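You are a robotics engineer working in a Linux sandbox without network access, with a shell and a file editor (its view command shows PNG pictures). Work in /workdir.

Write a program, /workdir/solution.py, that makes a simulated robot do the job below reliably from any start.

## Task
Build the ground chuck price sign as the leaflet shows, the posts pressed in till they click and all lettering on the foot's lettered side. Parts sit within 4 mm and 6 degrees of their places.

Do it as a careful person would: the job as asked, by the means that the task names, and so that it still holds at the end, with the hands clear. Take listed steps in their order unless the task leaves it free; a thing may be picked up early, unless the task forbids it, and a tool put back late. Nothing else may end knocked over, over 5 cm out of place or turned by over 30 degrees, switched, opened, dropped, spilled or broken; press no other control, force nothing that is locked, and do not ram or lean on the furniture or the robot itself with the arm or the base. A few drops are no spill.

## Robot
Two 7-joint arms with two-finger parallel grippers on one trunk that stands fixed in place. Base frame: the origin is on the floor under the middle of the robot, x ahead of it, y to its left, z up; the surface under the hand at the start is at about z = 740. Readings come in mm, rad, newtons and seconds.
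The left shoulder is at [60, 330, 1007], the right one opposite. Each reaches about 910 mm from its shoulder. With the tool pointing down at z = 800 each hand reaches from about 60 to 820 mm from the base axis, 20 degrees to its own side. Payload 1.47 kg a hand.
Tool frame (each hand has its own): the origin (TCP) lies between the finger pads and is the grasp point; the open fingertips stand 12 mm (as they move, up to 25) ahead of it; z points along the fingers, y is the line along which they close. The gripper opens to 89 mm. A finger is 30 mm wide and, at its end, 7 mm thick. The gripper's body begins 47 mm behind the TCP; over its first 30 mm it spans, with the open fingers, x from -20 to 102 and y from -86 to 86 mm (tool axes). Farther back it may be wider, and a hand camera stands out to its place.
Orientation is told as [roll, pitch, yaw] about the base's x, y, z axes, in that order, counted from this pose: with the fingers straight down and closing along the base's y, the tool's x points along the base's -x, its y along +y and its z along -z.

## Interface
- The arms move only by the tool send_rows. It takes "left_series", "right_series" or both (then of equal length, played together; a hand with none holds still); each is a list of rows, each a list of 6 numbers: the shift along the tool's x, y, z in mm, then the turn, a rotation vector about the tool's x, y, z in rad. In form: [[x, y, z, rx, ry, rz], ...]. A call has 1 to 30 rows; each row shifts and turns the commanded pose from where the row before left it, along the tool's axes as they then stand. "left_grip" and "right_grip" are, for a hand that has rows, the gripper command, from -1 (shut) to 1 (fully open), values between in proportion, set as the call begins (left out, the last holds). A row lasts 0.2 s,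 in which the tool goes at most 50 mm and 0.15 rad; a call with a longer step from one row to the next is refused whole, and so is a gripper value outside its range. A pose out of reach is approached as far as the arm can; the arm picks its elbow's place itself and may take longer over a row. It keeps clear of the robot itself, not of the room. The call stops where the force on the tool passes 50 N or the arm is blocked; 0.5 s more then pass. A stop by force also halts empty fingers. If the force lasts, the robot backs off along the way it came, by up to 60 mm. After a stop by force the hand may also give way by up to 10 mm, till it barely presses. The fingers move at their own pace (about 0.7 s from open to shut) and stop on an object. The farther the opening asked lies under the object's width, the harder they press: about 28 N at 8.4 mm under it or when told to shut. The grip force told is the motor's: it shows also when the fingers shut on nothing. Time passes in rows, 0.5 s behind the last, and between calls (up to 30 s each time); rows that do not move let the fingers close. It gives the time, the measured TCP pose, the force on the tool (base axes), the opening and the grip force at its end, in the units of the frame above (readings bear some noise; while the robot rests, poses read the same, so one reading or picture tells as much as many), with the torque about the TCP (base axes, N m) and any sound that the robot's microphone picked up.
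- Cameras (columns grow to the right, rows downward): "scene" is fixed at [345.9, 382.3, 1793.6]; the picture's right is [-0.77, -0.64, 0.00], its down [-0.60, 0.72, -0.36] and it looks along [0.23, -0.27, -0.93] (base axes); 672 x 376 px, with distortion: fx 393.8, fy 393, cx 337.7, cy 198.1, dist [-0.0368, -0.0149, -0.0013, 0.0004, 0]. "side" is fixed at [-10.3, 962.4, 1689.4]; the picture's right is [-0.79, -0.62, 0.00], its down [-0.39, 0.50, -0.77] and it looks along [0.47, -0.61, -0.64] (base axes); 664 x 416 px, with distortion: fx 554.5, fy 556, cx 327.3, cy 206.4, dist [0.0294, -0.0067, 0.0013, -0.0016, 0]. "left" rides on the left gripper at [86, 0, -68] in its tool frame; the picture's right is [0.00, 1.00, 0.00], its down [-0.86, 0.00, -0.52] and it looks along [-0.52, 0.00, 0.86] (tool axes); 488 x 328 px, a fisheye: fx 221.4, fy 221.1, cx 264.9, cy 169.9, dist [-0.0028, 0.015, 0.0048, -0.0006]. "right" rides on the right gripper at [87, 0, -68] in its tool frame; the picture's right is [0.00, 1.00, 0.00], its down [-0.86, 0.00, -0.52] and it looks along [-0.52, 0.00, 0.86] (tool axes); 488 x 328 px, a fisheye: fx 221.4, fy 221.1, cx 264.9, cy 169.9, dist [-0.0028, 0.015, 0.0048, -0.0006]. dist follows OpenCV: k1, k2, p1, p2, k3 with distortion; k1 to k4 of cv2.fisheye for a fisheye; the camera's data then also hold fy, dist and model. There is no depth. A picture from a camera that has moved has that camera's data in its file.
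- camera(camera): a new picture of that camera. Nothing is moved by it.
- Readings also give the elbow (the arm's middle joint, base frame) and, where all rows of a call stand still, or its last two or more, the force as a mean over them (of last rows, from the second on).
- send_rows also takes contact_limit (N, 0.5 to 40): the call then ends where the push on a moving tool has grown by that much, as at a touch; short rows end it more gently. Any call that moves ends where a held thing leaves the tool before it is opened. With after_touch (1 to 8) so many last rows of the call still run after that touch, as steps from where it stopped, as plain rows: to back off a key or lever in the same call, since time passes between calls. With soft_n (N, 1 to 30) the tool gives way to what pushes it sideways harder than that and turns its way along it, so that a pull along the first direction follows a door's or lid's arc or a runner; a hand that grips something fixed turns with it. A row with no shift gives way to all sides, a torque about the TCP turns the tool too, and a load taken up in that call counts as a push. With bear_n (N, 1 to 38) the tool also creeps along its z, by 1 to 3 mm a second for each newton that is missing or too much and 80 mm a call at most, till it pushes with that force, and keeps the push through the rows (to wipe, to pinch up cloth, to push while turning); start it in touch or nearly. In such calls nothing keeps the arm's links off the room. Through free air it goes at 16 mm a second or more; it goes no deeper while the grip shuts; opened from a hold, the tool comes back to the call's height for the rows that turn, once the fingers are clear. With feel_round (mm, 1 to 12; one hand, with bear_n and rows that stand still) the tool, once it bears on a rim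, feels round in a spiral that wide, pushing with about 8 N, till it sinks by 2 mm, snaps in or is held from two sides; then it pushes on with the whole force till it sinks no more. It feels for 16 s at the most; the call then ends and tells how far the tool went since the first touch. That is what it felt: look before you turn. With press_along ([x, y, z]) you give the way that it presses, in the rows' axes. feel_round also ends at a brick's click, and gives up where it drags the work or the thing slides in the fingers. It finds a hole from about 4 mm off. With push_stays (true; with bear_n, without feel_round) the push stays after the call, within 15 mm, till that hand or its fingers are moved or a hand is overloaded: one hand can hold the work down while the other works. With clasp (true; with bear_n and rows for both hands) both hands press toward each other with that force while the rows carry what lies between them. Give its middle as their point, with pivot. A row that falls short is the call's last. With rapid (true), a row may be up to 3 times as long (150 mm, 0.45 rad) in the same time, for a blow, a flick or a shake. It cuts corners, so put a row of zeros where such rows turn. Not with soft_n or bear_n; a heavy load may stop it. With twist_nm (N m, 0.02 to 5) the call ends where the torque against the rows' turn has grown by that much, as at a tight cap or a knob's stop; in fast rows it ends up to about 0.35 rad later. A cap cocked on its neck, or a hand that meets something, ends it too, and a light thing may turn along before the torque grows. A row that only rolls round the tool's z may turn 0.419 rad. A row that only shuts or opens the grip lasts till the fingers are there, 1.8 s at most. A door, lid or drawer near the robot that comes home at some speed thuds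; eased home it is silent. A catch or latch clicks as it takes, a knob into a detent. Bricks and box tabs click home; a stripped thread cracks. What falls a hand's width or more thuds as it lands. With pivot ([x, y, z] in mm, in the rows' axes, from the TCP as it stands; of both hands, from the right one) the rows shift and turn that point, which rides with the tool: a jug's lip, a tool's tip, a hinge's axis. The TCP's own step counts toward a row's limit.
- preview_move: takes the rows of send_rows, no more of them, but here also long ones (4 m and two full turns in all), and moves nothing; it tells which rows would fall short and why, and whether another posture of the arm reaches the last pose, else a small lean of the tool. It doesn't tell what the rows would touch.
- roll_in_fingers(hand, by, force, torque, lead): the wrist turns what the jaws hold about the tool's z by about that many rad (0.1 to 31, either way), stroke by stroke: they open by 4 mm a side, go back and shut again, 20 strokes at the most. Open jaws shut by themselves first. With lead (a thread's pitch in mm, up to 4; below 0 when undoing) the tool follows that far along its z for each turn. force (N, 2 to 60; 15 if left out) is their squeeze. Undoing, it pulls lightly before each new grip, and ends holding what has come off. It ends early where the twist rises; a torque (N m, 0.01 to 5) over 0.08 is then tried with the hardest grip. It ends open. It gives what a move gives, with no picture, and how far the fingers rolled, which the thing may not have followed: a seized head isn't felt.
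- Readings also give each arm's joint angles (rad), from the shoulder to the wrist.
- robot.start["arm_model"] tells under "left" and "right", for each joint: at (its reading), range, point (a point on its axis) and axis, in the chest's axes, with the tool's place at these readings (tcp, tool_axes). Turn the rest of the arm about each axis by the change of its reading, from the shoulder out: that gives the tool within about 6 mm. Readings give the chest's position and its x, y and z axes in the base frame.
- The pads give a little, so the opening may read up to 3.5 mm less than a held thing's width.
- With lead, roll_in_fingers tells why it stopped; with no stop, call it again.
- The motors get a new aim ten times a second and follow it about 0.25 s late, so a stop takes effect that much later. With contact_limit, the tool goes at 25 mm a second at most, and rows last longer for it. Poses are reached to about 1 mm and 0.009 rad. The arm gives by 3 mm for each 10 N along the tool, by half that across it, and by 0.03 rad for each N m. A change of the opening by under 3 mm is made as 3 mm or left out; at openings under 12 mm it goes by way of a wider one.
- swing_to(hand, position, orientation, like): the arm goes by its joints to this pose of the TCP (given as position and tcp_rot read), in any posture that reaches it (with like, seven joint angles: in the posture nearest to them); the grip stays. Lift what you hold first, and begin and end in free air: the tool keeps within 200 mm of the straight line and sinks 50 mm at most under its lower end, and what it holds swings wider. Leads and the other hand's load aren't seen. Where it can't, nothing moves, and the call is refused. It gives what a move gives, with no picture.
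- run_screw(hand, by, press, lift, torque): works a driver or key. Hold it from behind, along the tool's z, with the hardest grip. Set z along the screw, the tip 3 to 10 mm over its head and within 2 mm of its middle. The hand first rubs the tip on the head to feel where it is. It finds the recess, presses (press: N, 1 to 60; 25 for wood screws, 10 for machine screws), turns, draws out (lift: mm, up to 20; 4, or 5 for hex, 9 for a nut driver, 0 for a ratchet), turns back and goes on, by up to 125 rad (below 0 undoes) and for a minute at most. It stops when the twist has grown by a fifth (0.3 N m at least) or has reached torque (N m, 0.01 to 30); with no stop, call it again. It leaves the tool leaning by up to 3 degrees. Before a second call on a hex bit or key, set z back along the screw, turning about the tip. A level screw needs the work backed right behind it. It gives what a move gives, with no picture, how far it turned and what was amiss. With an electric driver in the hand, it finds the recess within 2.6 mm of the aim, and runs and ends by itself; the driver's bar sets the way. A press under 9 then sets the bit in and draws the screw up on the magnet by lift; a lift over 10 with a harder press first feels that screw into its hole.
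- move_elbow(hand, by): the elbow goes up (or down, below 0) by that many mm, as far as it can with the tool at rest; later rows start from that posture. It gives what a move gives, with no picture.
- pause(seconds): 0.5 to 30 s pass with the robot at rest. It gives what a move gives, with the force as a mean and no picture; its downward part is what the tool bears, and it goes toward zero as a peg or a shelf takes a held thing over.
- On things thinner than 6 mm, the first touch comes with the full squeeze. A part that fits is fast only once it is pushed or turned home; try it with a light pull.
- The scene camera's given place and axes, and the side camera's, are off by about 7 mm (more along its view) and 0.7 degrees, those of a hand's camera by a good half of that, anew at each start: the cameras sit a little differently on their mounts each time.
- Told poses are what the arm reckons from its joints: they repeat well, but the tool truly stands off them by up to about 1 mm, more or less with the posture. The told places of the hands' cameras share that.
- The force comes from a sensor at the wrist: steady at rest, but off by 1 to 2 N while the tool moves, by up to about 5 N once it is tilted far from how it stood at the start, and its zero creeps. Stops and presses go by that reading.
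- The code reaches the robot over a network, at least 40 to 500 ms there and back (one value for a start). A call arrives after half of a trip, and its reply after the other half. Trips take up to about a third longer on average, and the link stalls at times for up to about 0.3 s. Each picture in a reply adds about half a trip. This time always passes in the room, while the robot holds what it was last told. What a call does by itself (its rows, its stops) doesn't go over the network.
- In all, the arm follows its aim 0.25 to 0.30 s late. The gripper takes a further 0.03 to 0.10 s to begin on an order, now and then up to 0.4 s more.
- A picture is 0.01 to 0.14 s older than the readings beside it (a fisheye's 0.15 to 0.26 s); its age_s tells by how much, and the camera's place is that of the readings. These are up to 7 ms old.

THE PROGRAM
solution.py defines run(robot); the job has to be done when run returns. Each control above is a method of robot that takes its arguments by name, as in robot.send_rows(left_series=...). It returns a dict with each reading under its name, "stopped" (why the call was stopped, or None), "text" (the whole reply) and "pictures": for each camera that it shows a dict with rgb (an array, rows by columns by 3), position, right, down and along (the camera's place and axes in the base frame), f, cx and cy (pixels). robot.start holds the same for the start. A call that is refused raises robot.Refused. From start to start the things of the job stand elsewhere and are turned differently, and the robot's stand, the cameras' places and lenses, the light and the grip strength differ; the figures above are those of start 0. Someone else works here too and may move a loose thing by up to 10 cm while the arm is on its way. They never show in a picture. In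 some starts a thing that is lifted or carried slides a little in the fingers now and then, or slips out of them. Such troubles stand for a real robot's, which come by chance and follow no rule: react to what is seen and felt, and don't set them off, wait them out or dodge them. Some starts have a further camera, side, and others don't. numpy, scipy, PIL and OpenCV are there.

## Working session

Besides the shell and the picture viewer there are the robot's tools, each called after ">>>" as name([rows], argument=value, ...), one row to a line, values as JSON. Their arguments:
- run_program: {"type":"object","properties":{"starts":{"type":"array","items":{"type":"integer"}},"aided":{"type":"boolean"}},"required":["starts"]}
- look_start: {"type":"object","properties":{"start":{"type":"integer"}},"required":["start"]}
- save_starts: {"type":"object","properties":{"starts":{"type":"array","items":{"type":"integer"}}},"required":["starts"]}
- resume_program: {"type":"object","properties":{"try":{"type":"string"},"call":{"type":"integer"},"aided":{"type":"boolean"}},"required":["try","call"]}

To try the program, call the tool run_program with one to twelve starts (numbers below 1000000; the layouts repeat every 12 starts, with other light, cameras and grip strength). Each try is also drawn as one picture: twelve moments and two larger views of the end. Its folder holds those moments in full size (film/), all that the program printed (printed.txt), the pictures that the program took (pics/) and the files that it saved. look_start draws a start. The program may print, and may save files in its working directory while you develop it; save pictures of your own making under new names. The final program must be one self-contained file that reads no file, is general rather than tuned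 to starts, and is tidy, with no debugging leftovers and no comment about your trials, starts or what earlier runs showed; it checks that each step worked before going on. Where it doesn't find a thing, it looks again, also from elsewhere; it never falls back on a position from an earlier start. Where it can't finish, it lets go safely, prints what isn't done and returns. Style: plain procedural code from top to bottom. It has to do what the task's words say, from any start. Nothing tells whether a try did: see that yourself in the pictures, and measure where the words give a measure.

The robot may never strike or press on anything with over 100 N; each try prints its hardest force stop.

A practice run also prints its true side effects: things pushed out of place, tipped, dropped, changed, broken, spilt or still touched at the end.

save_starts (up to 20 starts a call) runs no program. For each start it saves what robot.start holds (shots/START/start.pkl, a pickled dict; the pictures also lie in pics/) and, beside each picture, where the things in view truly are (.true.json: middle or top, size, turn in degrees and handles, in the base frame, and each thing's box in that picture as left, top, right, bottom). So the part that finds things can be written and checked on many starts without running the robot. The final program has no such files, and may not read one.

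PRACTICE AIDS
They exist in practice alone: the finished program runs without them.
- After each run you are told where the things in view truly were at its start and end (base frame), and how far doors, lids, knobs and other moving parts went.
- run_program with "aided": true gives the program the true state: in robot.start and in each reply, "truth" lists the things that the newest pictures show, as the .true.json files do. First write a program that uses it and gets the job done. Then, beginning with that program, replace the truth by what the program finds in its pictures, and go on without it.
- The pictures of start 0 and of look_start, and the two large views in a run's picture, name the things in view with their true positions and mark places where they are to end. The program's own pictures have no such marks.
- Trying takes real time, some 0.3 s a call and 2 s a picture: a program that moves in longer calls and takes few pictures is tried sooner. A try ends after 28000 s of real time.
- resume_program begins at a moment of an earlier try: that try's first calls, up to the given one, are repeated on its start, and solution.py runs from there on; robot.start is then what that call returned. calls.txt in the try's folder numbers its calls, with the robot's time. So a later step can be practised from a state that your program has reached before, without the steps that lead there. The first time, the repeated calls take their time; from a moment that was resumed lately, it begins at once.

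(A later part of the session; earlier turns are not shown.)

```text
eft hand out of reach, approached as far as the arm can: row 1 (row 1: joint 7 at its end (1 is at the shoulder); short by 5.0 mm and 0.14 rad)']
stopped stopped in row 11 (left hand): the force on the tool changed by as much as was asked; the commanded pose now lies on the row's line, as far along as the tool got
touch 89 [320.4, 430.2, 752.3] [-0.002, 0.0, 0.005] F [0.1, 0.2, 2.5] gap 88.8 0.4 stop stopped in row 11 (left hand): the force on the tool changed by as much as was asked; the commanded pose now lies on the row's line, as far along as the tool got ["stopped in row 11 (left hand): the force on the tool changed by as much as was asked; the commanded pose now lies on the row's line, as far along as the tool got"]
stopped stopped in row 7 (left hand): the force on the tool changed by as much as was asked; the commanded pose now lies on the row's line, as far along as the tool got
touch 0 [319.9, 430.6, 764.3] [-0.003, 0.0, 0.005] F [-0.2, 0.3, 0.2] gap 0.0 18.6 stop stopped in row 7 (left hand): the force on the tool changed by as much as was asked; the commanded pose now lies on the row's line, as far along as the tool got ["stopped in row 7 (left hand): the force on the tool changed by as much as was asked; the commanded pose now lies on the row's line, as far along as the tool got"]
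stopped stopped in row 12 (right hand): the force on the tool changed by as much as was asked; the commanded pose now lies on the row's line, as far along as the tool got
touch 89 [320.7, -430.6, 752.5] [-0.002, -0.003, 0.002] F [-0.3, -0.2, 0.6] gap 88.8 0.1 stop stopped in row 12 (right hand): the force on the tool changed by as much as was asked; the commanded pose now lies on the row's line, as far along as the tool got ["stopped in row 12 (right hand): the force on the tool changed by as much as was asked; the commanded pose now lies on the row's line, as far along as the tool got"]
stopped stopped in row 8 (right hand): the force on the tool changed by as much as was asked; the commanded pose now lies on the row's line, as far along as the tool got
touch 0 [319.9, -430.2, 764.4] [-0.004, -0.003, 0.002] F [-0.3, 0.6, 0.2] gap 0.0 22.5 stop stopped in row 8 (right hand): the force on the tool changed by as much as was asked; the commanded pose now lies on the row's line, as far along as the tool got ["stopped in row 8 (right hand): the force on the tool changed by as much as was asked; the commanded pose now lies on the row's line, as far along as the tool got"]

start 22: the program ran to its end; ended at 99 s after 80 calls; force stops 0; side effects: none; picture: runs/007_start22/film.png
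truly, at the start (base frame, mm): price rail middle [695.0, 331.0, 751.0], turned -95.0 degrees; dollar tile middle [515.0, -543.0, 746.0], turned -113.0 degrees; figure three tile middle [339.0, -83.0, 746.0], turned 33.0 degrees; point tile middle [858.0, -182.0, 746.0], turned 175.0 degrees; figure nine tile middle [481.0, -127.0, 746.0], turned 83.0 degrees; figure eight tile middle [718.0, -146.0, 746.0], turned 136.0 degrees; ground chuck panel middle [611.0, 301.0, 774.0], turned -99.0 degrees; cross bar middle [755.0, 375.0, 755.0], turned 92.0 degrees; offer flag middle [760.0, 37.0, 777.0], turned -109.0 degrees; grooved post middle [707.0, -291.0, 828.0], turned -82.0 degrees; grooved post middle [715.0, -350.0, 828.0], turned -82.0 degrees; figure four tile middle [528.0, -298.0, 781.0], turned -90.0 degrees; tile holder middle [528.0, -330.0, 750.0], turned -90.0 degrees; figure seven tile middle [633.0, -298.0, 781.0], turned -90.0 degrees; figure six tile middle [528.0, -426.0, 780.0], turned -90.0 degrees; tile holder middle [633.0, -330.0, 750.0], turned -90.0 degrees
truly, at the end (base frame, mm): price rail middle [695.0, 331.0, 751.0], turned -95.0 degrees; dollar tile middle [515.0, -543.0, 746.0], turned -113.0 degrees; figure three tile middle [339.0, -83.0, 746.0], turned 33.0 degrees; point tile middle [858.0, -182.0, 746.0], turned 175.0 degrees; figure nine tile middle [481.0, -127.0, 746.0], turned 83.0 degrees; figure eight tile middle [718.0, -146.0, 746.0], turned 136.0 degrees; ground chuck panel middle [611.0, 301.0, 774.0], turned -99.0 degrees; cross bar middle [755.0, 375.0, 755.0], turned 92.0 degrees; offer flag middle [760.0, 37.0, 777.0], turned -109.0 degrees; grooved post middle [707.0, -291.0, 828.0], turned -82.0 degrees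; grooved post middle [715.0, -350.0, 828.0], turned -82.0 degrees; figure six tile middle [528.0, -426.0, 780.0], turned -90.0 degrees; ground round panel middle [508.0, 330.0, 774.0], turned -90.0 degrees; panel holder middle [508.0, 330.0, 748.0], turned -90.0 degrees; tile holder middle [528.0, -330.0, 750.0], turned -90.0 degrees; figure four tile middle [528.0, -298.0, 781.0], turned -90.0 degrees
['left hand out of reach, approached as far as the arm can: row 1 (row 1: joint 7 at its end (1 is at the shoulder); short by 5.0 mm and 0.14 rad)']
stopped stopped in row 11 (left hand): the force on the tool changed by as much as was asked; the commanded pose now lies on the row's line, as far along as the tool got
touch 89 [320.7, 430.0, 752.5] [0.0, 0.003, -0.002] F [-0.2, -1.1, 1.5] gap 88.8 0.5 stop stopped in row 11 (left hand): the force on the tool changed by as much as was asked; the commanded pose now lies on the row's line, as far along as the tool got ["stopped in row 11 (left hand): the force on the tool changed by as much as was asked; the commanded pose now lies on the row's line, as far along as the tool got"]
stopped stopped in row 7 (left hand): the force on the tool changed by as much as was asked; the commanded pose now lies on the row's line, as far along as the tool got
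touch 0 [320.0, 430.7, 764.5] [-0.002, 0.003, 0.0] F [-0.2, 0.1, 0.8] gap 0.0 18.8 stop stopped in row 7 (left hand): the force on the tool changed by as much as was asked; the commanded pose now lies on the row's line, as far along as the tool got ["stopped in row 7 (left hand): the force on the tool changed by as much as was asked; the commanded pose now lies on the row's line, as far along as the tool got"]
stopped stopped in row 12 (right hand): the force on the tool changed by as much as was asked; the commanded pose now lies on the row's line, as far along as the tool got
touch 89 [320.2, -430.4, 752.4] [0.0, 0.003, 0.002] F [-0.6, -0.2, 0.6] gap 88.8 0.1 stop stopped in row 12 (right hand): the force on the tool changed by as much as was asked; the commanded pose now lies on the row's line, as far along as the tool got ["stopped in row 12 (right hand): the force on the tool changed by as much as was asked; the commanded pose now lies on the row's line, as far along as the tool got"]
stopped stopped in row 7 (right hand): the force on the tool changed by as much as was asked; the commanded pose now lies on the row's line, as far along as the tool got
touch 0 [319.7, -429.9, 764.5] [0.002, 0.003, 0.002] F [-0.6, -0.1, 0.5] gap 0.0 23.1 stop stopped in row 7 (right hand): the force on the tool changed by as much as was asked; the commanded pose now lies on the row's line, as far along as the tool got ["stopped in row 7 (right hand): the force on the tool changed by as much as was asked; the commanded pose now lies on the row's line, as far along as the tool got"]

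start 23: the program ran to its end; ended at 122 s after 78 calls; force stops 0; side effects: none; picture: runs/007_start23/film.png
truly, at the start (base frame, mm): price rail middle [676.0, 470.0, 751.0], turned 97.0 degrees; dollar tile middle [471.0, 242.0, 746.0], turned -145.0 degrees; figure three tile middle [592.0, -22.0, 746.0], turned 85.0 degrees; point tile middle [455.0, 27.0, 746.0], turned 74.0 degrees; figure nine tile middle [579.0, -149.0, 746.0], turned 166.0 degrees; figure eight tile middle [432.0, -199.0, 746.0], turned -42.0 degrees; ground chuck panel middle [593.0, 464.0, 774.0], turned -91.0 degrees; cross bar middle [754.0, 454.0, 755.0], turned -88.0 degrees; offer flag middle [727.0, 169.0, 777.0], turned -114.0 degrees; grooved post middle [819.0, -16.0, 828.0], turned -98.0 degrees; grooved post middle [811.0, -76.0, 828.0], turned -98.0 degrees; figure four tile middle [528.0, -148.0, 781.0], turned -90.0 degrees; tile holder middle [528.0, -180.0, 750.0], turned -90.0 degrees; figure seven tile middle [633.0, -148.0, 781.0], turned -90.0 degrees; figure six tile middle [528.0, -276.0, 780.0], turned -90.0 degrees; tile holder middle [633.0, -180.0, 750.0], turned -90.0 degrees
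truly, at the end (base frame, mm): price rail middle [676.0, 470.0, 751.0], turned 97.0 degrees; dollar tile middle [471.0, 242.0, 746.0], turned -145.0 degrees; figure three tile middle [592.0, -22.0, 746.0], turned 85.0 degrees; point tile middle [455.0, 27.0, 746.0], turned 74.0 degrees; figure nine tile middle [579.0, -149.0, 746.0], turned 166.0 degrees; figure eight tile middle [432.0, -199.0, 746.0], turned -42.0 degrees; ground chuck panel middle [593.0, 464.0, 774.0], turned -91.0 degrees; cross bar middle [754.0, 454.0, 755.0], turned -88.0 degrees; offer flag middle [727.0, 169.0, 777.0], turned -114.0 degrees; grooved post middle [819.0, -16.0, 828.0], turned -98.0 degrees; grooved post middle [811.0, -76.0, 828.0], turned -98.0 degrees; ground round panel middle [508.0, 480.0, 774.0], turned -90.0 degrees; panel holder middle [508.0, 480.0, 748.0], turned -90.0 degrees; figure six tile middle [528.0, -276.0, 780.0], turned -90.0 degrees; panel holder middle [593.0, 464.0, 748.0], turned -91.0 degrees; tile holder middle [528.0, -180.0, 750.0], turned -90.0 degrees
'right hand out of reach, approached as far as the arm can: row 2 (row 2: joint 1 at its end (1 is at the shoulder); short by 3.0 mm and 0.122 rad)']
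stopped stopped in row 11 (left hand): the force on the tool changed by as much as was asked; the commanded pose now lies on the row's line, as far along as the tool got
touch 89 [320.4, 429.9, 752.0] [0.0, 0.002, 0.0] F [-0.1, -0.2, 1.0] gap 88.9 0.0 stop stopped in row 11 (left hand): the force on the tool changed by as much as was asked; the commanded pose now lies on the row's line, as far along as the tool got ["stopped in row 11 (left hand): the force on the tool changed by as much as was asked; the commanded pose now lies on the row's line, as far along as the tool got"]
stopped stopped in row 8 (left hand): the force on the tool changed by as much as was asked; the commanded pose now lies on the row's line, as far along as the tool got
touch 0 [320.5, 429.6, 764.5] [-0.002, 0.002, 0.0] F [0.3, -0.1, 0.5] gap 0.0 23.2 stop stopped in row 8 (left hand): the force on the tool changed by as much as was asked; the commanded pose now lies on the row's line, as far along as the tool got ["stopped in row 8 (left hand): the force on the tool changed by as much as was asked; the commanded pose now lies on the row's line, as far along as the tool got"]
stopped stopped in row 12 (right hand): the force on the tool changed by as much as was asked; the commanded pose now lies on the row's line, as far along as the tool got
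touch 89 [320.4, -430.2, 752.5] [-0.002, -0.005, 0.0] F [-0.3, -0.9, 0.6] gap 88.9 0.0 stop stopped in row 12 (right hand): the force on the tool changed by as much as was asked; the commanded pose now lies on the row's line, as far along as the tool got ["stopped in row 12 (right hand): the force on the tool changed by as much as was asked; the commanded pose now lies on the row's line, as far along as the tool got"]
stopped stopped in row 7 (right hand): the force on the tool changed by as much as was asked; the commanded pose now lies on the row's line, as far along as the tool got
touch 0 [319.9, -430.1, 764.5] [-0.003, -0.003, 0.0] F [-0.2, -0.1, 0.6] gap 0.0 22.5 stop stopped in row 7 (right hand): the force on the tool changed by as much as was asked; the commanded pose now lies on the row's line, as far along as the tool got ["stopped in row 7 (right hand): the force on the tool changed by as much as was asked; the commanded pose now lies on the row's line, as far along as the tool got"]
```

```bash
cd /workdir && ls && cat lib0.py
```

```text
__pycache__
lib0.py
pics
runs
shots
solution.py
start0
tmp
vis0.py
import numpy as np, cv2, pickle, os, sys
from scipy.spatial.transform import Rotation as Rot
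R0=np.diag([-1.,1,-1])
def rpy2R(r): return Rot.from_euler('xyz',r).as_matrix()@R0
def R2rpy(R): return Rot.from_matrix(R@R0).as_euler('xyz')
S={}
def init(robot):
    S['robot']=robot; S['r']=robot.start
def pose(h):
    r=S['r']; return np.array(r[h+'_position'],float), rpy2R(r[h+'_tcp_rot'])
def rows_to(p0,Ra,p1,Rb,step=45,turn=0.14):
    rv=Rot.from_matrix(Ra.T@Rb).as_rotvec()
    n=int(max(1,np.ceil(np.linalg.norm(p1-p0)/step),np.ceil(np.linalg.norm(rv)/turn)))
    rows=[];R=Ra
    for i in range(n):
        rows.append([float(v) for v in np.r_[R.T@(p1-p0)/n,rv/n]])
        R=R@Rot.from_rotvec(rv/n).as_matrix()
    return rows
def move(h,p,R=None,grip=None,step=45,**k):
    p0,Ra=pose(h)
    if R is None: R=Ra
    rows=rows_to(p0,Ra,np.array(p,float),R,step)
    while rows:
        a={h+'_series':rows[:30]}; rows=rows[30:]
        if grip is not None: a[h+'_grip']=grip
        r=S['robot'].send_rows(**a,**k); S['r']=r
        if r['stopped']: print('stopped',r['stopped']); break
    return r
def snap(c):
    r=S['robot'].camera(camera=c); return r
def E(roll=0,pitch=0,yaw=0): return rpy2R(np.radians([roll,pitch,yaw]))
SHOTS=[]
def shot(h,tag=''):
    r=S['robot'].camera(camera=h); p=dict(r['pictures'][h]); rr=S['r']
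    p['tag']=tag; p['hand']=h; p['read']={k:v for k,v in rr.items() if k not in('pictures','text')}; p['truth']=r.get('truth')
    SHOTS.append(p); return p
def dump(): pickle.dump(SHOTS,open('shots.pkl','wb'))
def rest(h,n=2,**k):
    r=S['robot'].send_rows(**{h+'_series':[[0]*6]*n},**k); S['r']=r; return r
def lookat(h,target,dist,pitch,yaw,roll=0):
    R=E(roll,pitch,yaw); cam=np.array(target)-dist*(R@[-.517,0,.856]); return cam-R@[86.5,0,-67.5],R
def info(h,tag=''):
    r=S['r']; print(tag,r[h+'_position'],r[h+'_tcp_rot'],'F',r[h+'_contact_force'],'gap',r[h+'_finger_gap'],r[h+'_grip_force'],'stop',r['stopped'],[l for l in r['text'].split('\n') if not l.startswith(('left_','right_','time_s','chest','left joints','right joints'))])
def grip(h,mm):
    r=rest(h,1,**{h+'_grip':float(np.clip(mm/44.4-1,-1,1))}); return r
def view(h,t,d,pi,ya,tag,roll=0,zs=940):
    p,R=lookat(h,t,d,pi,ya,roll)
    p0,_=pose(h)
    if p0[2]<zs: move(h,[p0[0],p0[1],zs])
    move(h,[p[0],p[1],max(p[2],zs)],R)
    r=move(h,p,R); SHOTS.append(0) if tag=="cal" else (wait(),shot(h,tag))
    if np.linalg.norm(pose(h)[0]-p)>4: info(h,'short '+tag)
def both(pl,Rl,pr,Rr):
    rows={}
    for h,p,R in(('left',pl,Rl),('right',pr,Rr)):
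        p0,Ra=pose(h); rows[h]=rows_to(p0,Ra,np.array(p,float),R)
    n=max(map(len,rows.values()))
    for h in rows: rows[h]+=[[0]*6]*(n-len(rows[h]))
    for k in range(0,n,30):
        S['r']=S['robot'].send_rows(left_series=rows['left'][k:k+30],right_series=rows['right'][k:k+30])
def wait(): S['r']=S['robot'].pause(seconds=.5)
```

```bash
cd /workdir && cat vis0.py && cat solution.py && cat tmp/sum.py tmp/ms.py
```

```text
import numpy as np, cv2, pickle
from scipy.spatial.transform import Rotation as Rot
from scipy.ndimage import gaussian_filter1d
from lib0 import rpy2R,R0
def frame(p=(0,0,0),R=None):
    T=np.eye(4); T[:3,3]=p
    if R is not None: T[:3,:3]=R
    return T
def turn(v): return Rot.from_rotvec(v).as_matrix()
def inv(T): return frame(-T[:3,:3].T@T[:3,3],T[:3,:3].T)
def put(T,P): return P@T[:3,:3].T+T[:3,3]
def nudge(d): return frame(d[:3],turn(d[3:]))
def diff(A,B):
    D=inv(A)@B; return np.r_[D[:3,3],Rot.from_matrix(D[:3,:3]).as_rotvec()]
MOUNT=frame([86.5,0,-67.6],np.array([[0,1,0],[-.856,0,-.517],[-.517,0,.856]]).T/np.array([1,np.hypot(.856,.517),np.hypot(.856,.517)]))
def proj(v,P):
    r=np.hypot(P[...,0],P[...,1])+1e-9; th=np.arctan2(r,P[...,2]); k=v['dist']; t2=th*th
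    s=th*(1+t2*(k[0]+t2*(k[1]+t2*(k[2]+t2*k[3]))))/r
    return np.stack([v['f']*s*P[...,0]+v['cx'],v['fy']*s*P[...,1]+v['cy']],-1)
def ray(v,px):
    px=np.asarray(px,float); x=(px[...,0]-v['cx'])/v['f']; y=(px[...,1]-v['cy'])/v['fy']; d=np.hypot(x,y)+1e-9; th=d.copy(); k=v['dist']
    for _ in range(8):
        t2=th*th; th=d/(1+t2*(k[0]+t2*(k[1]+t2*(k[2]+t2*k[3]))))
    return np.stack([np.sin(th)*x/d,np.sin(th)*y/d,np.cos(th)],-1)
def load(path):
    out=pickle.load(open(path,'rb'))
    for s in out:
        h=s['hand']; s['tool']=frame(s['read'][h+'_position'],rpy2R(s['read'][h+'_tcp_rot']))
        C=np.c_[s['right'],s['down'],s['along']]; u,_,vt=np.linalg.svd(C); s['told']=frame(s['position'],u@vt); s['gap']=s['read'][h+'_finger_gap']
    return out
def ortho(s,cam,T,xr,yr,res=0.25):
    """picture laid on plane z=0 of frame T"""
    xs=np.arange(xr[0],xr[1],res); ys=np.arange(yr[1],yr[0],-res); X,Y=np.meshgrid(xs,ys)
    px=proj(s,put(inv(cam)@T,np.stack([X,Y,0*X],-1))).astype(np.float32)
    return cv2.remap(s['rgb'],px[...,0],px[...,1],cv2.INTER_CUBIC)

CFG={'gamma':1}
def box(x,y,z):
    f=lambda a:(-a/2,a/2) if np.isscalar(a) else a
    return np.array([f(x),f(y),f(z)],float).T
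def shape(boxes,rims=(),step=4.):
    boxes=np.array(boxes); rows=[]; I=np.eye(3)
    inside=lambda P:((P[:,None]>boxes[:,0])&(P[:,None]<boxes[:,1])).all(-1).any(-1)
    names=[]
    for bi,(lo,hi) in enumerate(boxes):
        for a in range(3):
            b,c=(a+1)%3,(a+2)%3; L=hi[a]-lo[a]
            if L<5.5: continue
            s=np.linspace(lo[a]+2,hi[a]-2,max(1,int(L/step))) if L>=2*step else np.array([lo[a]+L/2])
            for sb in(-1,1):
                for sc in(-1,1):
                    P=np.zeros((len(s),3)); P[:,a]=s; P[:,b]=(lo,hi)[sb>0][b]; P[:,c]=(lo,hi)[sc>0][c]
                    nb,nc=sb*I[b],sc*I[c]
                    q=[inside(P+.2*(u*nb+w*nc)) for u,w in((1,1),(1,-1),(-1,1))]
                    n=q[0]*1+q[1]+q[2]
                    names.append(f'b{bi} '+' '.join(f'{"xyz"[k]}={P[0,k]:g}' for k in sorted((b,c))))
                    for p,k in zip(P,n):
                        if k==0: rows.append(np.r_[p,I[a],nb,nc,hi[c]-lo[c],hi[b]-lo[b],0,len(names)-1])
    for x,y,z,w,d in rims:
        for sx,sy in((1,0),(-1,0),(0,1),(0,-1)):
            L=d if sx else w; t=I[1] if sx else I[0]
            names.append(f'rim {x:g} '+(f'x={x+sx*w/2:g}' if sx else f'y={y+sy*d/2:g}'))
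            for s in np.linspace(-L/2+2,L/2-2,max(2,int(L/step))):
                rows.append(np.r_[np.array([x+sx*w/2,y+sy*d/2,z])+s*t,t,I[2],-np.array([sx,sy,0]),50,50,1,len(names)-1])
    A=np.array(rows)
    return dict(boxes=boxes,p=A[:,:3],t=A[:,3:6],n1=A[:,6:9],n2=A[:,9:12],w=A[:,12:14],rim=A[:,14]>0,id=A[:,15].astype(int),names=names)
def tip(gap): return np.sqrt(55**2-(gap/2-9)**2)-30.04
def hand_boxes(gap):
    g=gap/2;t=tip(gap);B=[box(76,110,(-150,-60))]
    for s in(-1,1):
        B+=[box(31,sorted((s*g,s*(g+7))),(t-40,t)),box(31,sorted((s*g,s*(g+12))),(t-40,t-14)),box(38,sorted((s*g,s*(g+42))),(t-85,t-34))]
    return np.array(B)
def hidden(P,eye,T,boxes,pad):
    Ti=inv(T); p=put(Ti,P)[:,None]; d=put(Ti,eye)-p; d=np.where(abs(d)<1e-9,1e-9,d)
    a=(boxes[:,0]-pad-p)/d; b=(boxes[:,1]+pad-p)/d
    t0=np.minimum(a,b).max(-1); t1=np.maximum(a,b).min(-1)
    return ((t0<t1)&(t1>0)&(t0<1)).any(1)
def find_edges(v,px,nrm,reach):
    s=np.arange(-reach-3,reach+3.01,.5); tan=nrm[:,::-1]*[1,-1]; o=np.array([-2,-1,0,1,2.])
    g=(px[:,None,None]+s[None,None,:,None]*nrm[:,None,None]+o[None,:,None,None]*tan[:,None,None]).astype(np.float32)
    if 'f32' not in v: v['f32']=((v['rgb']/255.)**CFG['gamma']).astype(np.float32)
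    pr=cv2.remap(v['f32'],g[...,0].reshape(len(px),-1),g[...,1].reshape(len(px),-1),cv2.INTER_LINEAR,borderMode=cv2.BORDER_REPLICATE).reshape(len(px),len(o),len(s),3).mean(1)
    d=gaussian_filter1d(pr,1.5,axis=1,order=1)*2
    m=np.sqrt((d*d).mean(-1)); d=gaussian_filter1d(255*pr**(1/CFG['gamma']),1.5,axis=1,order=1)*2; m0=np.sqrt((d*d).mean(-1))
    pk=(m[:,1:-1]>=m[:,:-2])&(m[:,1:-1]>m[:,2:])&(abs(s[1:-1])<=reach)
    k=(np.sqrt(m0[:,1:-1])*pk*np.exp(-.5*(s[1:-1]/reach)**2)).argmax(1)+1; i=np.arange(len(px))
    a,b,c=m[i,k-1],m[i,k],m[i,k+1]
    off=s[k]+.25*(a-c)/np.minimum(a-2*b+c,-1e-6)
    return off,m0[i,k]*pk.any(1)
def seen(v,cam,body,others):
    sh=body['shape'];T=body['T'];eye=put(inv(T),cam[:3,3]); e=eye-sh['p']; dist=np.linalg.norm(e,axis=1); e=e/dist[:,None]
    c1=(e*sh['n1']).sum(1); c2=(e*sh['n2']).sum(1); ok=(c1>0)|(c2>0)
    ok&=np.where(sh['rim'],c1>.25,True)
    both=(c1>0)&(c2>0)&~sh['rim']
    ok&=~both|(np.minimum(c1*sh['w'][:,0],c2*sh['w'][:,1])*v['f']/dist>4.5)
    ok&=abs((e*sh['t']).sum(1))<.95
    C=inv(cam)@T; Pc=put(C,sh['p']); px=proj(v,Pc); H,W=v['rgb'].shape[:2]
    ok&=(px[:,0]>6)&(px[:,0]<W-7)&(px[:,1]>6)&(px[:,1]<H-22)&(np.hypot(px[:,0]-v['cx'],px[:,1]-v['cy'])<243)
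    i=np.flatnonzero(ok); P=put(T,sh['p'][i]+.3*(sh['n1'][i]+sh['n2'][i])*~sh['rim'][i,None]+.3*sh['n1'][i])
    h=hidden(P,cam[:3,3],T,sh['boxes'],0)
    for o in others:
        if o is not body: h|=hidden(P,cam[:3,3],o['T'],o['shape']['boxes'],1.5)
    h|=hidden(P,cam[:3,3],v['tool'],hand_boxes(v['gap']),3)
    h|=(P[:,2]<742)&both[i]
    return i[~h]
def dproj(v,P):
    return np.stack([(proj(v,P+d)-proj(v,P-d))/.02 for d in np.eye(3)*.01],-1)
def fit(views,bodies,mounts,reaches=(8,5,3,2,2,2),slack=(.5,.002),base='tool',msig=(3,.005)):
    nb=len(bodies);hs=list(mounts);N=6*(nb+len(hs)+len(views))
    for b in bodies: b.setdefault('T0',b['T'].copy())
    for v in views: v.setdefault('slack',np.eye(4))
    for reach in reaches:
        H=np.zeros((N,N));g=np.zeros(N);log=[]
        def prior(k,d,sig):
            w=1/np.array(sig,float)**2; i=np.arange(6*k,6*k+6); H[i,i]+=w; g[i]-=w*d
        for k,b in enumerate(bodies): prior(k,diff(b['T0'],b['T']),b['sig'])
        for k,h in enumerate(hs): prior(nb+k,diff(MOUNT,mounts[h]),np.repeat(msig,3))
        for vi,v in enumerate(views):
            tool=v['tool'] if base=='tool' else v['told']@inv(MOUNT)
            cam=v['cam']=tool@v['slack']@mounts[v['hand']]; ks=nb+len(hs)+vi; km=nb+hs.index(v['hand'])
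            prior(ks,diff(np.eye(4),v['slack']),np.repeat(slack,3))
            for k,b in enumerate(bodies):
                i=seen(v,cam,b,bodies)
                if len(i)<3: continue
                sh=b['shape'];C=inv(cam)@b['T'];Pc=put(C,sh['p'][i]);px=proj(v,Pc);J=dproj(v,Pc)
                t=np.einsum('nij,nj->ni',J,sh['t'][i]@C[:3,:3].T); tl=np.linalg.norm(t,axis=1); nrm=t[:,::-1]*[1,-1]/tl[:,None]
                off,st=find_edges(v,px,nrm,reach); a=np.einsum('ni,nij->nj',nrm,J)
                ab=a@C[:3,:3]; M=mounts[v['hand']]; at=a@M[:3,:3].T
                Jr=np.c_[ab,np.cross(sh['p'][i],ab),-a,-np.cross(Pc,a),-at,-np.cross(put(M,Pc),at)]
                w=np.clip(st/8,0,1)**2/(1+(off/(reach/4))**2)*np.minimum(1,tl*4/5)/.7**2
                idx=np.r_[6*k:6*k+6,6*km:6*km+6,6*ks:6*ks+6]
                H[np.ix_(idx,idx)]+=Jr.T@(Jr*w[:,None]); g[idx]+=Jr.T@(w*off)
                log.append((vi,k,i,px,nrm,off,st,w,ab))
        d=np.linalg.solve(H,g).reshape(-1,6)
        for k,b in enumerate(bodies): b['T']=b['T']@nudge(d[k])
        for k,h in enumerate(hs): mounts[h]=mounts[h]@nudge(d[nb+k])
        for k,v in enumerate(views): v['slack']=v['slack']@nudge(d[nb+len(hs)+k])
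    return log
def report(log,bodies,which=None):
    for k,b in enumerate(bodies):
        if which and b['name'] not in which: continue
        L=[l for l in log if l[1]==k]
        if not L: continue
        i=np.concatenate([l[2] for l in L]);off=np.concatenate([l[5] for l in L]);w=np.concatenate([l[7] for l in L]);ab=np.vstack([l[8] for l in L]);sh=b['shape']
        print(b['name'],b['T'][:3,3].round(2),np.degrees(Rot.from_matrix(b['T'][:3,:3]).as_euler('xyz')).round(2),'rms',np.sqrt((w*off**2).sum()/w.sum()).round(2))
        if which:
          for e,n in enumerate(sh['names']):
            m=sh['id'][i]==e
            if w[m].sum()<4: continue
            A=ab[m];Hh=A.T@(A*w[m,None])+np.eye(3)*.5; d=np.linalg.solve(Hh,A.T@(w[m]*off[m])); t=abs(sh['t'][i[m][0]])<.5
            print('    ',n,d[t].round(2),np.sqrt(np.diag(np.linalg.inv(Hh)))[t].round(2))
def draw(views,log,idx,out,sc=2,cols=2):
    ims=[]
    for vi in idx:
        im=views[vi]['rgb'][:,:,::-1]; im=cv2.resize((255*(im/255.)**.7).astype(np.uint8),None,fx=sc,fy=sc,interpolation=cv2.INTER_CUBIC)
        for l in log:
            if l[0]==vi:
                for p,o,s in zip(l[3],l[5],l[6]): cv2.circle(im,tuple(int(round(x*16)) for x in (p+.5)*sc-.5),10,(0,255,0) if abs(o)<.8 and s>3 else (0,0,255),-1,cv2.LINE_AA,4)
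        ims.append(im[::-1,::-1])
    while len(ims)%cols: ims.append(np.zeros_like(ims[0]))
    cv2.imwrite(out,np.vstack([np.hstack(ims[i:i+cols]) for i in range(0,len(ims),cols)]))
def body(name,sh,x,y,z,yaw,sig=(3,3,.3,.001,.001,.05),R=None):
    return dict(name=name,shape=sh,T=frame([x,y,z],turn([0,0,np.radians(yaw)])@(np.eye(3) if R is None else R)),sig=sig)
import sys,os
sys.path.insert(0,'/workdir')
from lib0 import *
def run(robot):
    init(robot); L,Rr='left','right'
    for x,yl,yr in((400,520,0),(400,300,-220),(400,80,-450),(620,80,-450),(620,300,-220),(620,520,0)):
        both([x,yl,1010],E(0,5,0),[x,yr,1010],E(0,5,0)); wait(); shot(L,'survey'); shot(Rr,'survey'); info(L); info(Rr)
    y0=[t for s in SHOTS for t in s['truth'] if t['name']=='tile holder'][0]['centre'][1]
    y0=round((y0+330)/50)*50
    both([400,520,1010],E(),[400,-300,1010],E())
    for h,sg in((L,1),(Rr,-1)):
        for pi,ya in((0,0),(10,60),(0,120),(0,180)):
            view(h,[580,y0+sg*(60 if sg>0 else 130),760],270,pi,sg*ya,'cal',zs=930); SHOTS.pop(); wait(); shot(h,'cal')
        move(h,[480,sg*300,980],E(0,0,sg*90)); move(h,[320,sg*430,980],E())
    for h,sg in((L,1),(Rr,-1)):
        for g in(89,0):
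            move(h,[320,sg*430,780]); grip(h,g); move(h,[320,sg*430,745],contact_limit=3,step=3); info(h,f'touch {g}')
        move(h,[320,sg*430,850])
    dump()
import pickle,json,glob,sys
for s in map(int,sys.argv[1:]):
    T={}
    for f in glob.glob(f'shots/{s}/pics/*.true.json'):
        for t in json.load(open(f))['things']:
            T[(t['name'],tuple(t['centre']))]=t
    st=pickle.load(open(f'shots/{s}/start.pkl','rb'))
    print('== start',s,list(st['pictures']),st['left_position'],st['right_position'],st['left_tcp_rot'],st['chest position'])
    for k in sorted(T):
        t=T[k]; print('  ',t['name'],t['centre'],t['size'],t['yaw'],t['tilt'],t['foot_top_z'],{a:b for a,b in t.items() if a not in('name','centre','size','yaw','tilt','foot_top_z','box')} or '')
import cv2,sys,pickle,numpy as np
# ms.py pkl out cols scale idx...
sh=pickle.load(open(sys.argv[1],'rb')); cols=int(sys.argv[3]); sc=float(sys.argv[4])
ims=[]
for i in map(int,sys.argv[5:]):
    im=sh[i]['rgb'][::-1,::-1,::-1]
    im=(255*(im/255.)**0.7).astype(np.uint8)
    im=cv2.resize(im,None,fx=sc,fy=sc,interpolation=cv2.INTER_CUBIC); cv2.putText(im,f"{i} {sh[i]['tag']}",(4,16),0,0.55,(0,0,255),2); ims.append(im)
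while len(ims)%cols: ims.append(np.zeros_like(ims[0]))
cv2.imwrite(sys.argv[2],np.vstack([np.hstack(ims[i:i+cols]) for i in range(0,len(ims),cols)]))
```

View /workdir/start0/pics/000_scene.png

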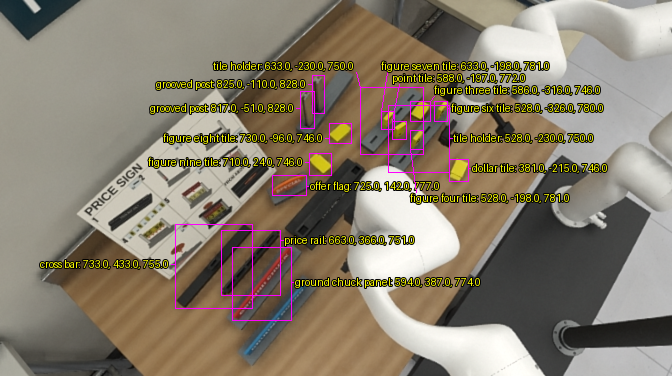

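```bash
cd /workdir && python tmp/ms.py runs/007_start12/shots.pkl tmp/a.png 3 1 0 1 2 3 4 5 6 7 8 9 10 11 && python tmp/sum.py 0 | cut -c1-110
```

```text
== start 0 ['scene', 'right', 'left', 'side'] [417.2, 200.4, 1050.2] [435.2, -157.3, 1006.0] [0.0, 0.0, 0.0] [
   cross bar [733.0, 433.0, 755.0] [264.0, 27.0, 30.0] -88.0 0 [740.0, 770.0] 
   dollar tile [381.0, -215.0, 746.0] [36.0, 12.0, 64.0] 12.0 90 [740.0, 752.0] 
   figure eight tile [730.0, -96.0, 746.0] [36.0, 12.0, 64.0] 175.0 90 [740.0, 752.0] 
   figure four tile [528.0, -198.0, 781.0] [36.0, 12.0, 64.0] -90.0 0 [749.0, 813.0] 
   figure nine tile [710.0, 24.0, 746.0] [36.0, 12.0, 64.0] -95.0 90 [740.0, 752.0] 
   figure seven tile [633.0, -198.0, 781.0] [36.0, 12.0, 64.0] -90.0 0 [749.0, 813.0] 
   figure six tile [528.0, -326.0, 780.0] [36.0, 12.0, 64.0] -90.0 0 [748.0, 813.0] 
   figure three tile [586.0, -316.0, 746.0] [36.0, 12.0, 64.0] -175.0 90 [740.0, 752.0] 
   grooved post [817.0, -51.0, 828.0] [24.0, 18.0, 161.0] -82.0 0 [748.0, 909.0] 
   grooved post [825.0, -110.0, 828.0] [24.0, 18.0, 161.0] -82.0 0 [748.0, 909.0] 
   ground chuck panel [594.0, 387.0, 774.0] [218.0, 6.0, 52.0] -87.0 0 [748.0, 800.0] 
   offer flag [725.0, 142.0, 777.0] [104.0, 6.0, 55.0] -111.0 0 [749.0, 804.0] 
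   point tile [588.0, -197.0, 772.0] [36.0, 12.0, 64.0] -106.0 0 [740.0, 804.0] 
   price rail [663.0, 366.0, 751.0] [218.0, 18.0, 22.0] 91.0 0 [740.0, 762.0] 
   tile holder [528.0, -230.0, 750.0] [260.0, 50.0, 20.0] -90.0 0 [740.0, 760.0] 
   tile holder [633.0, -230.0, 750.0] [260.0, 50.0, 20.0] -90.0 0 [740.0, 760.0] 
```

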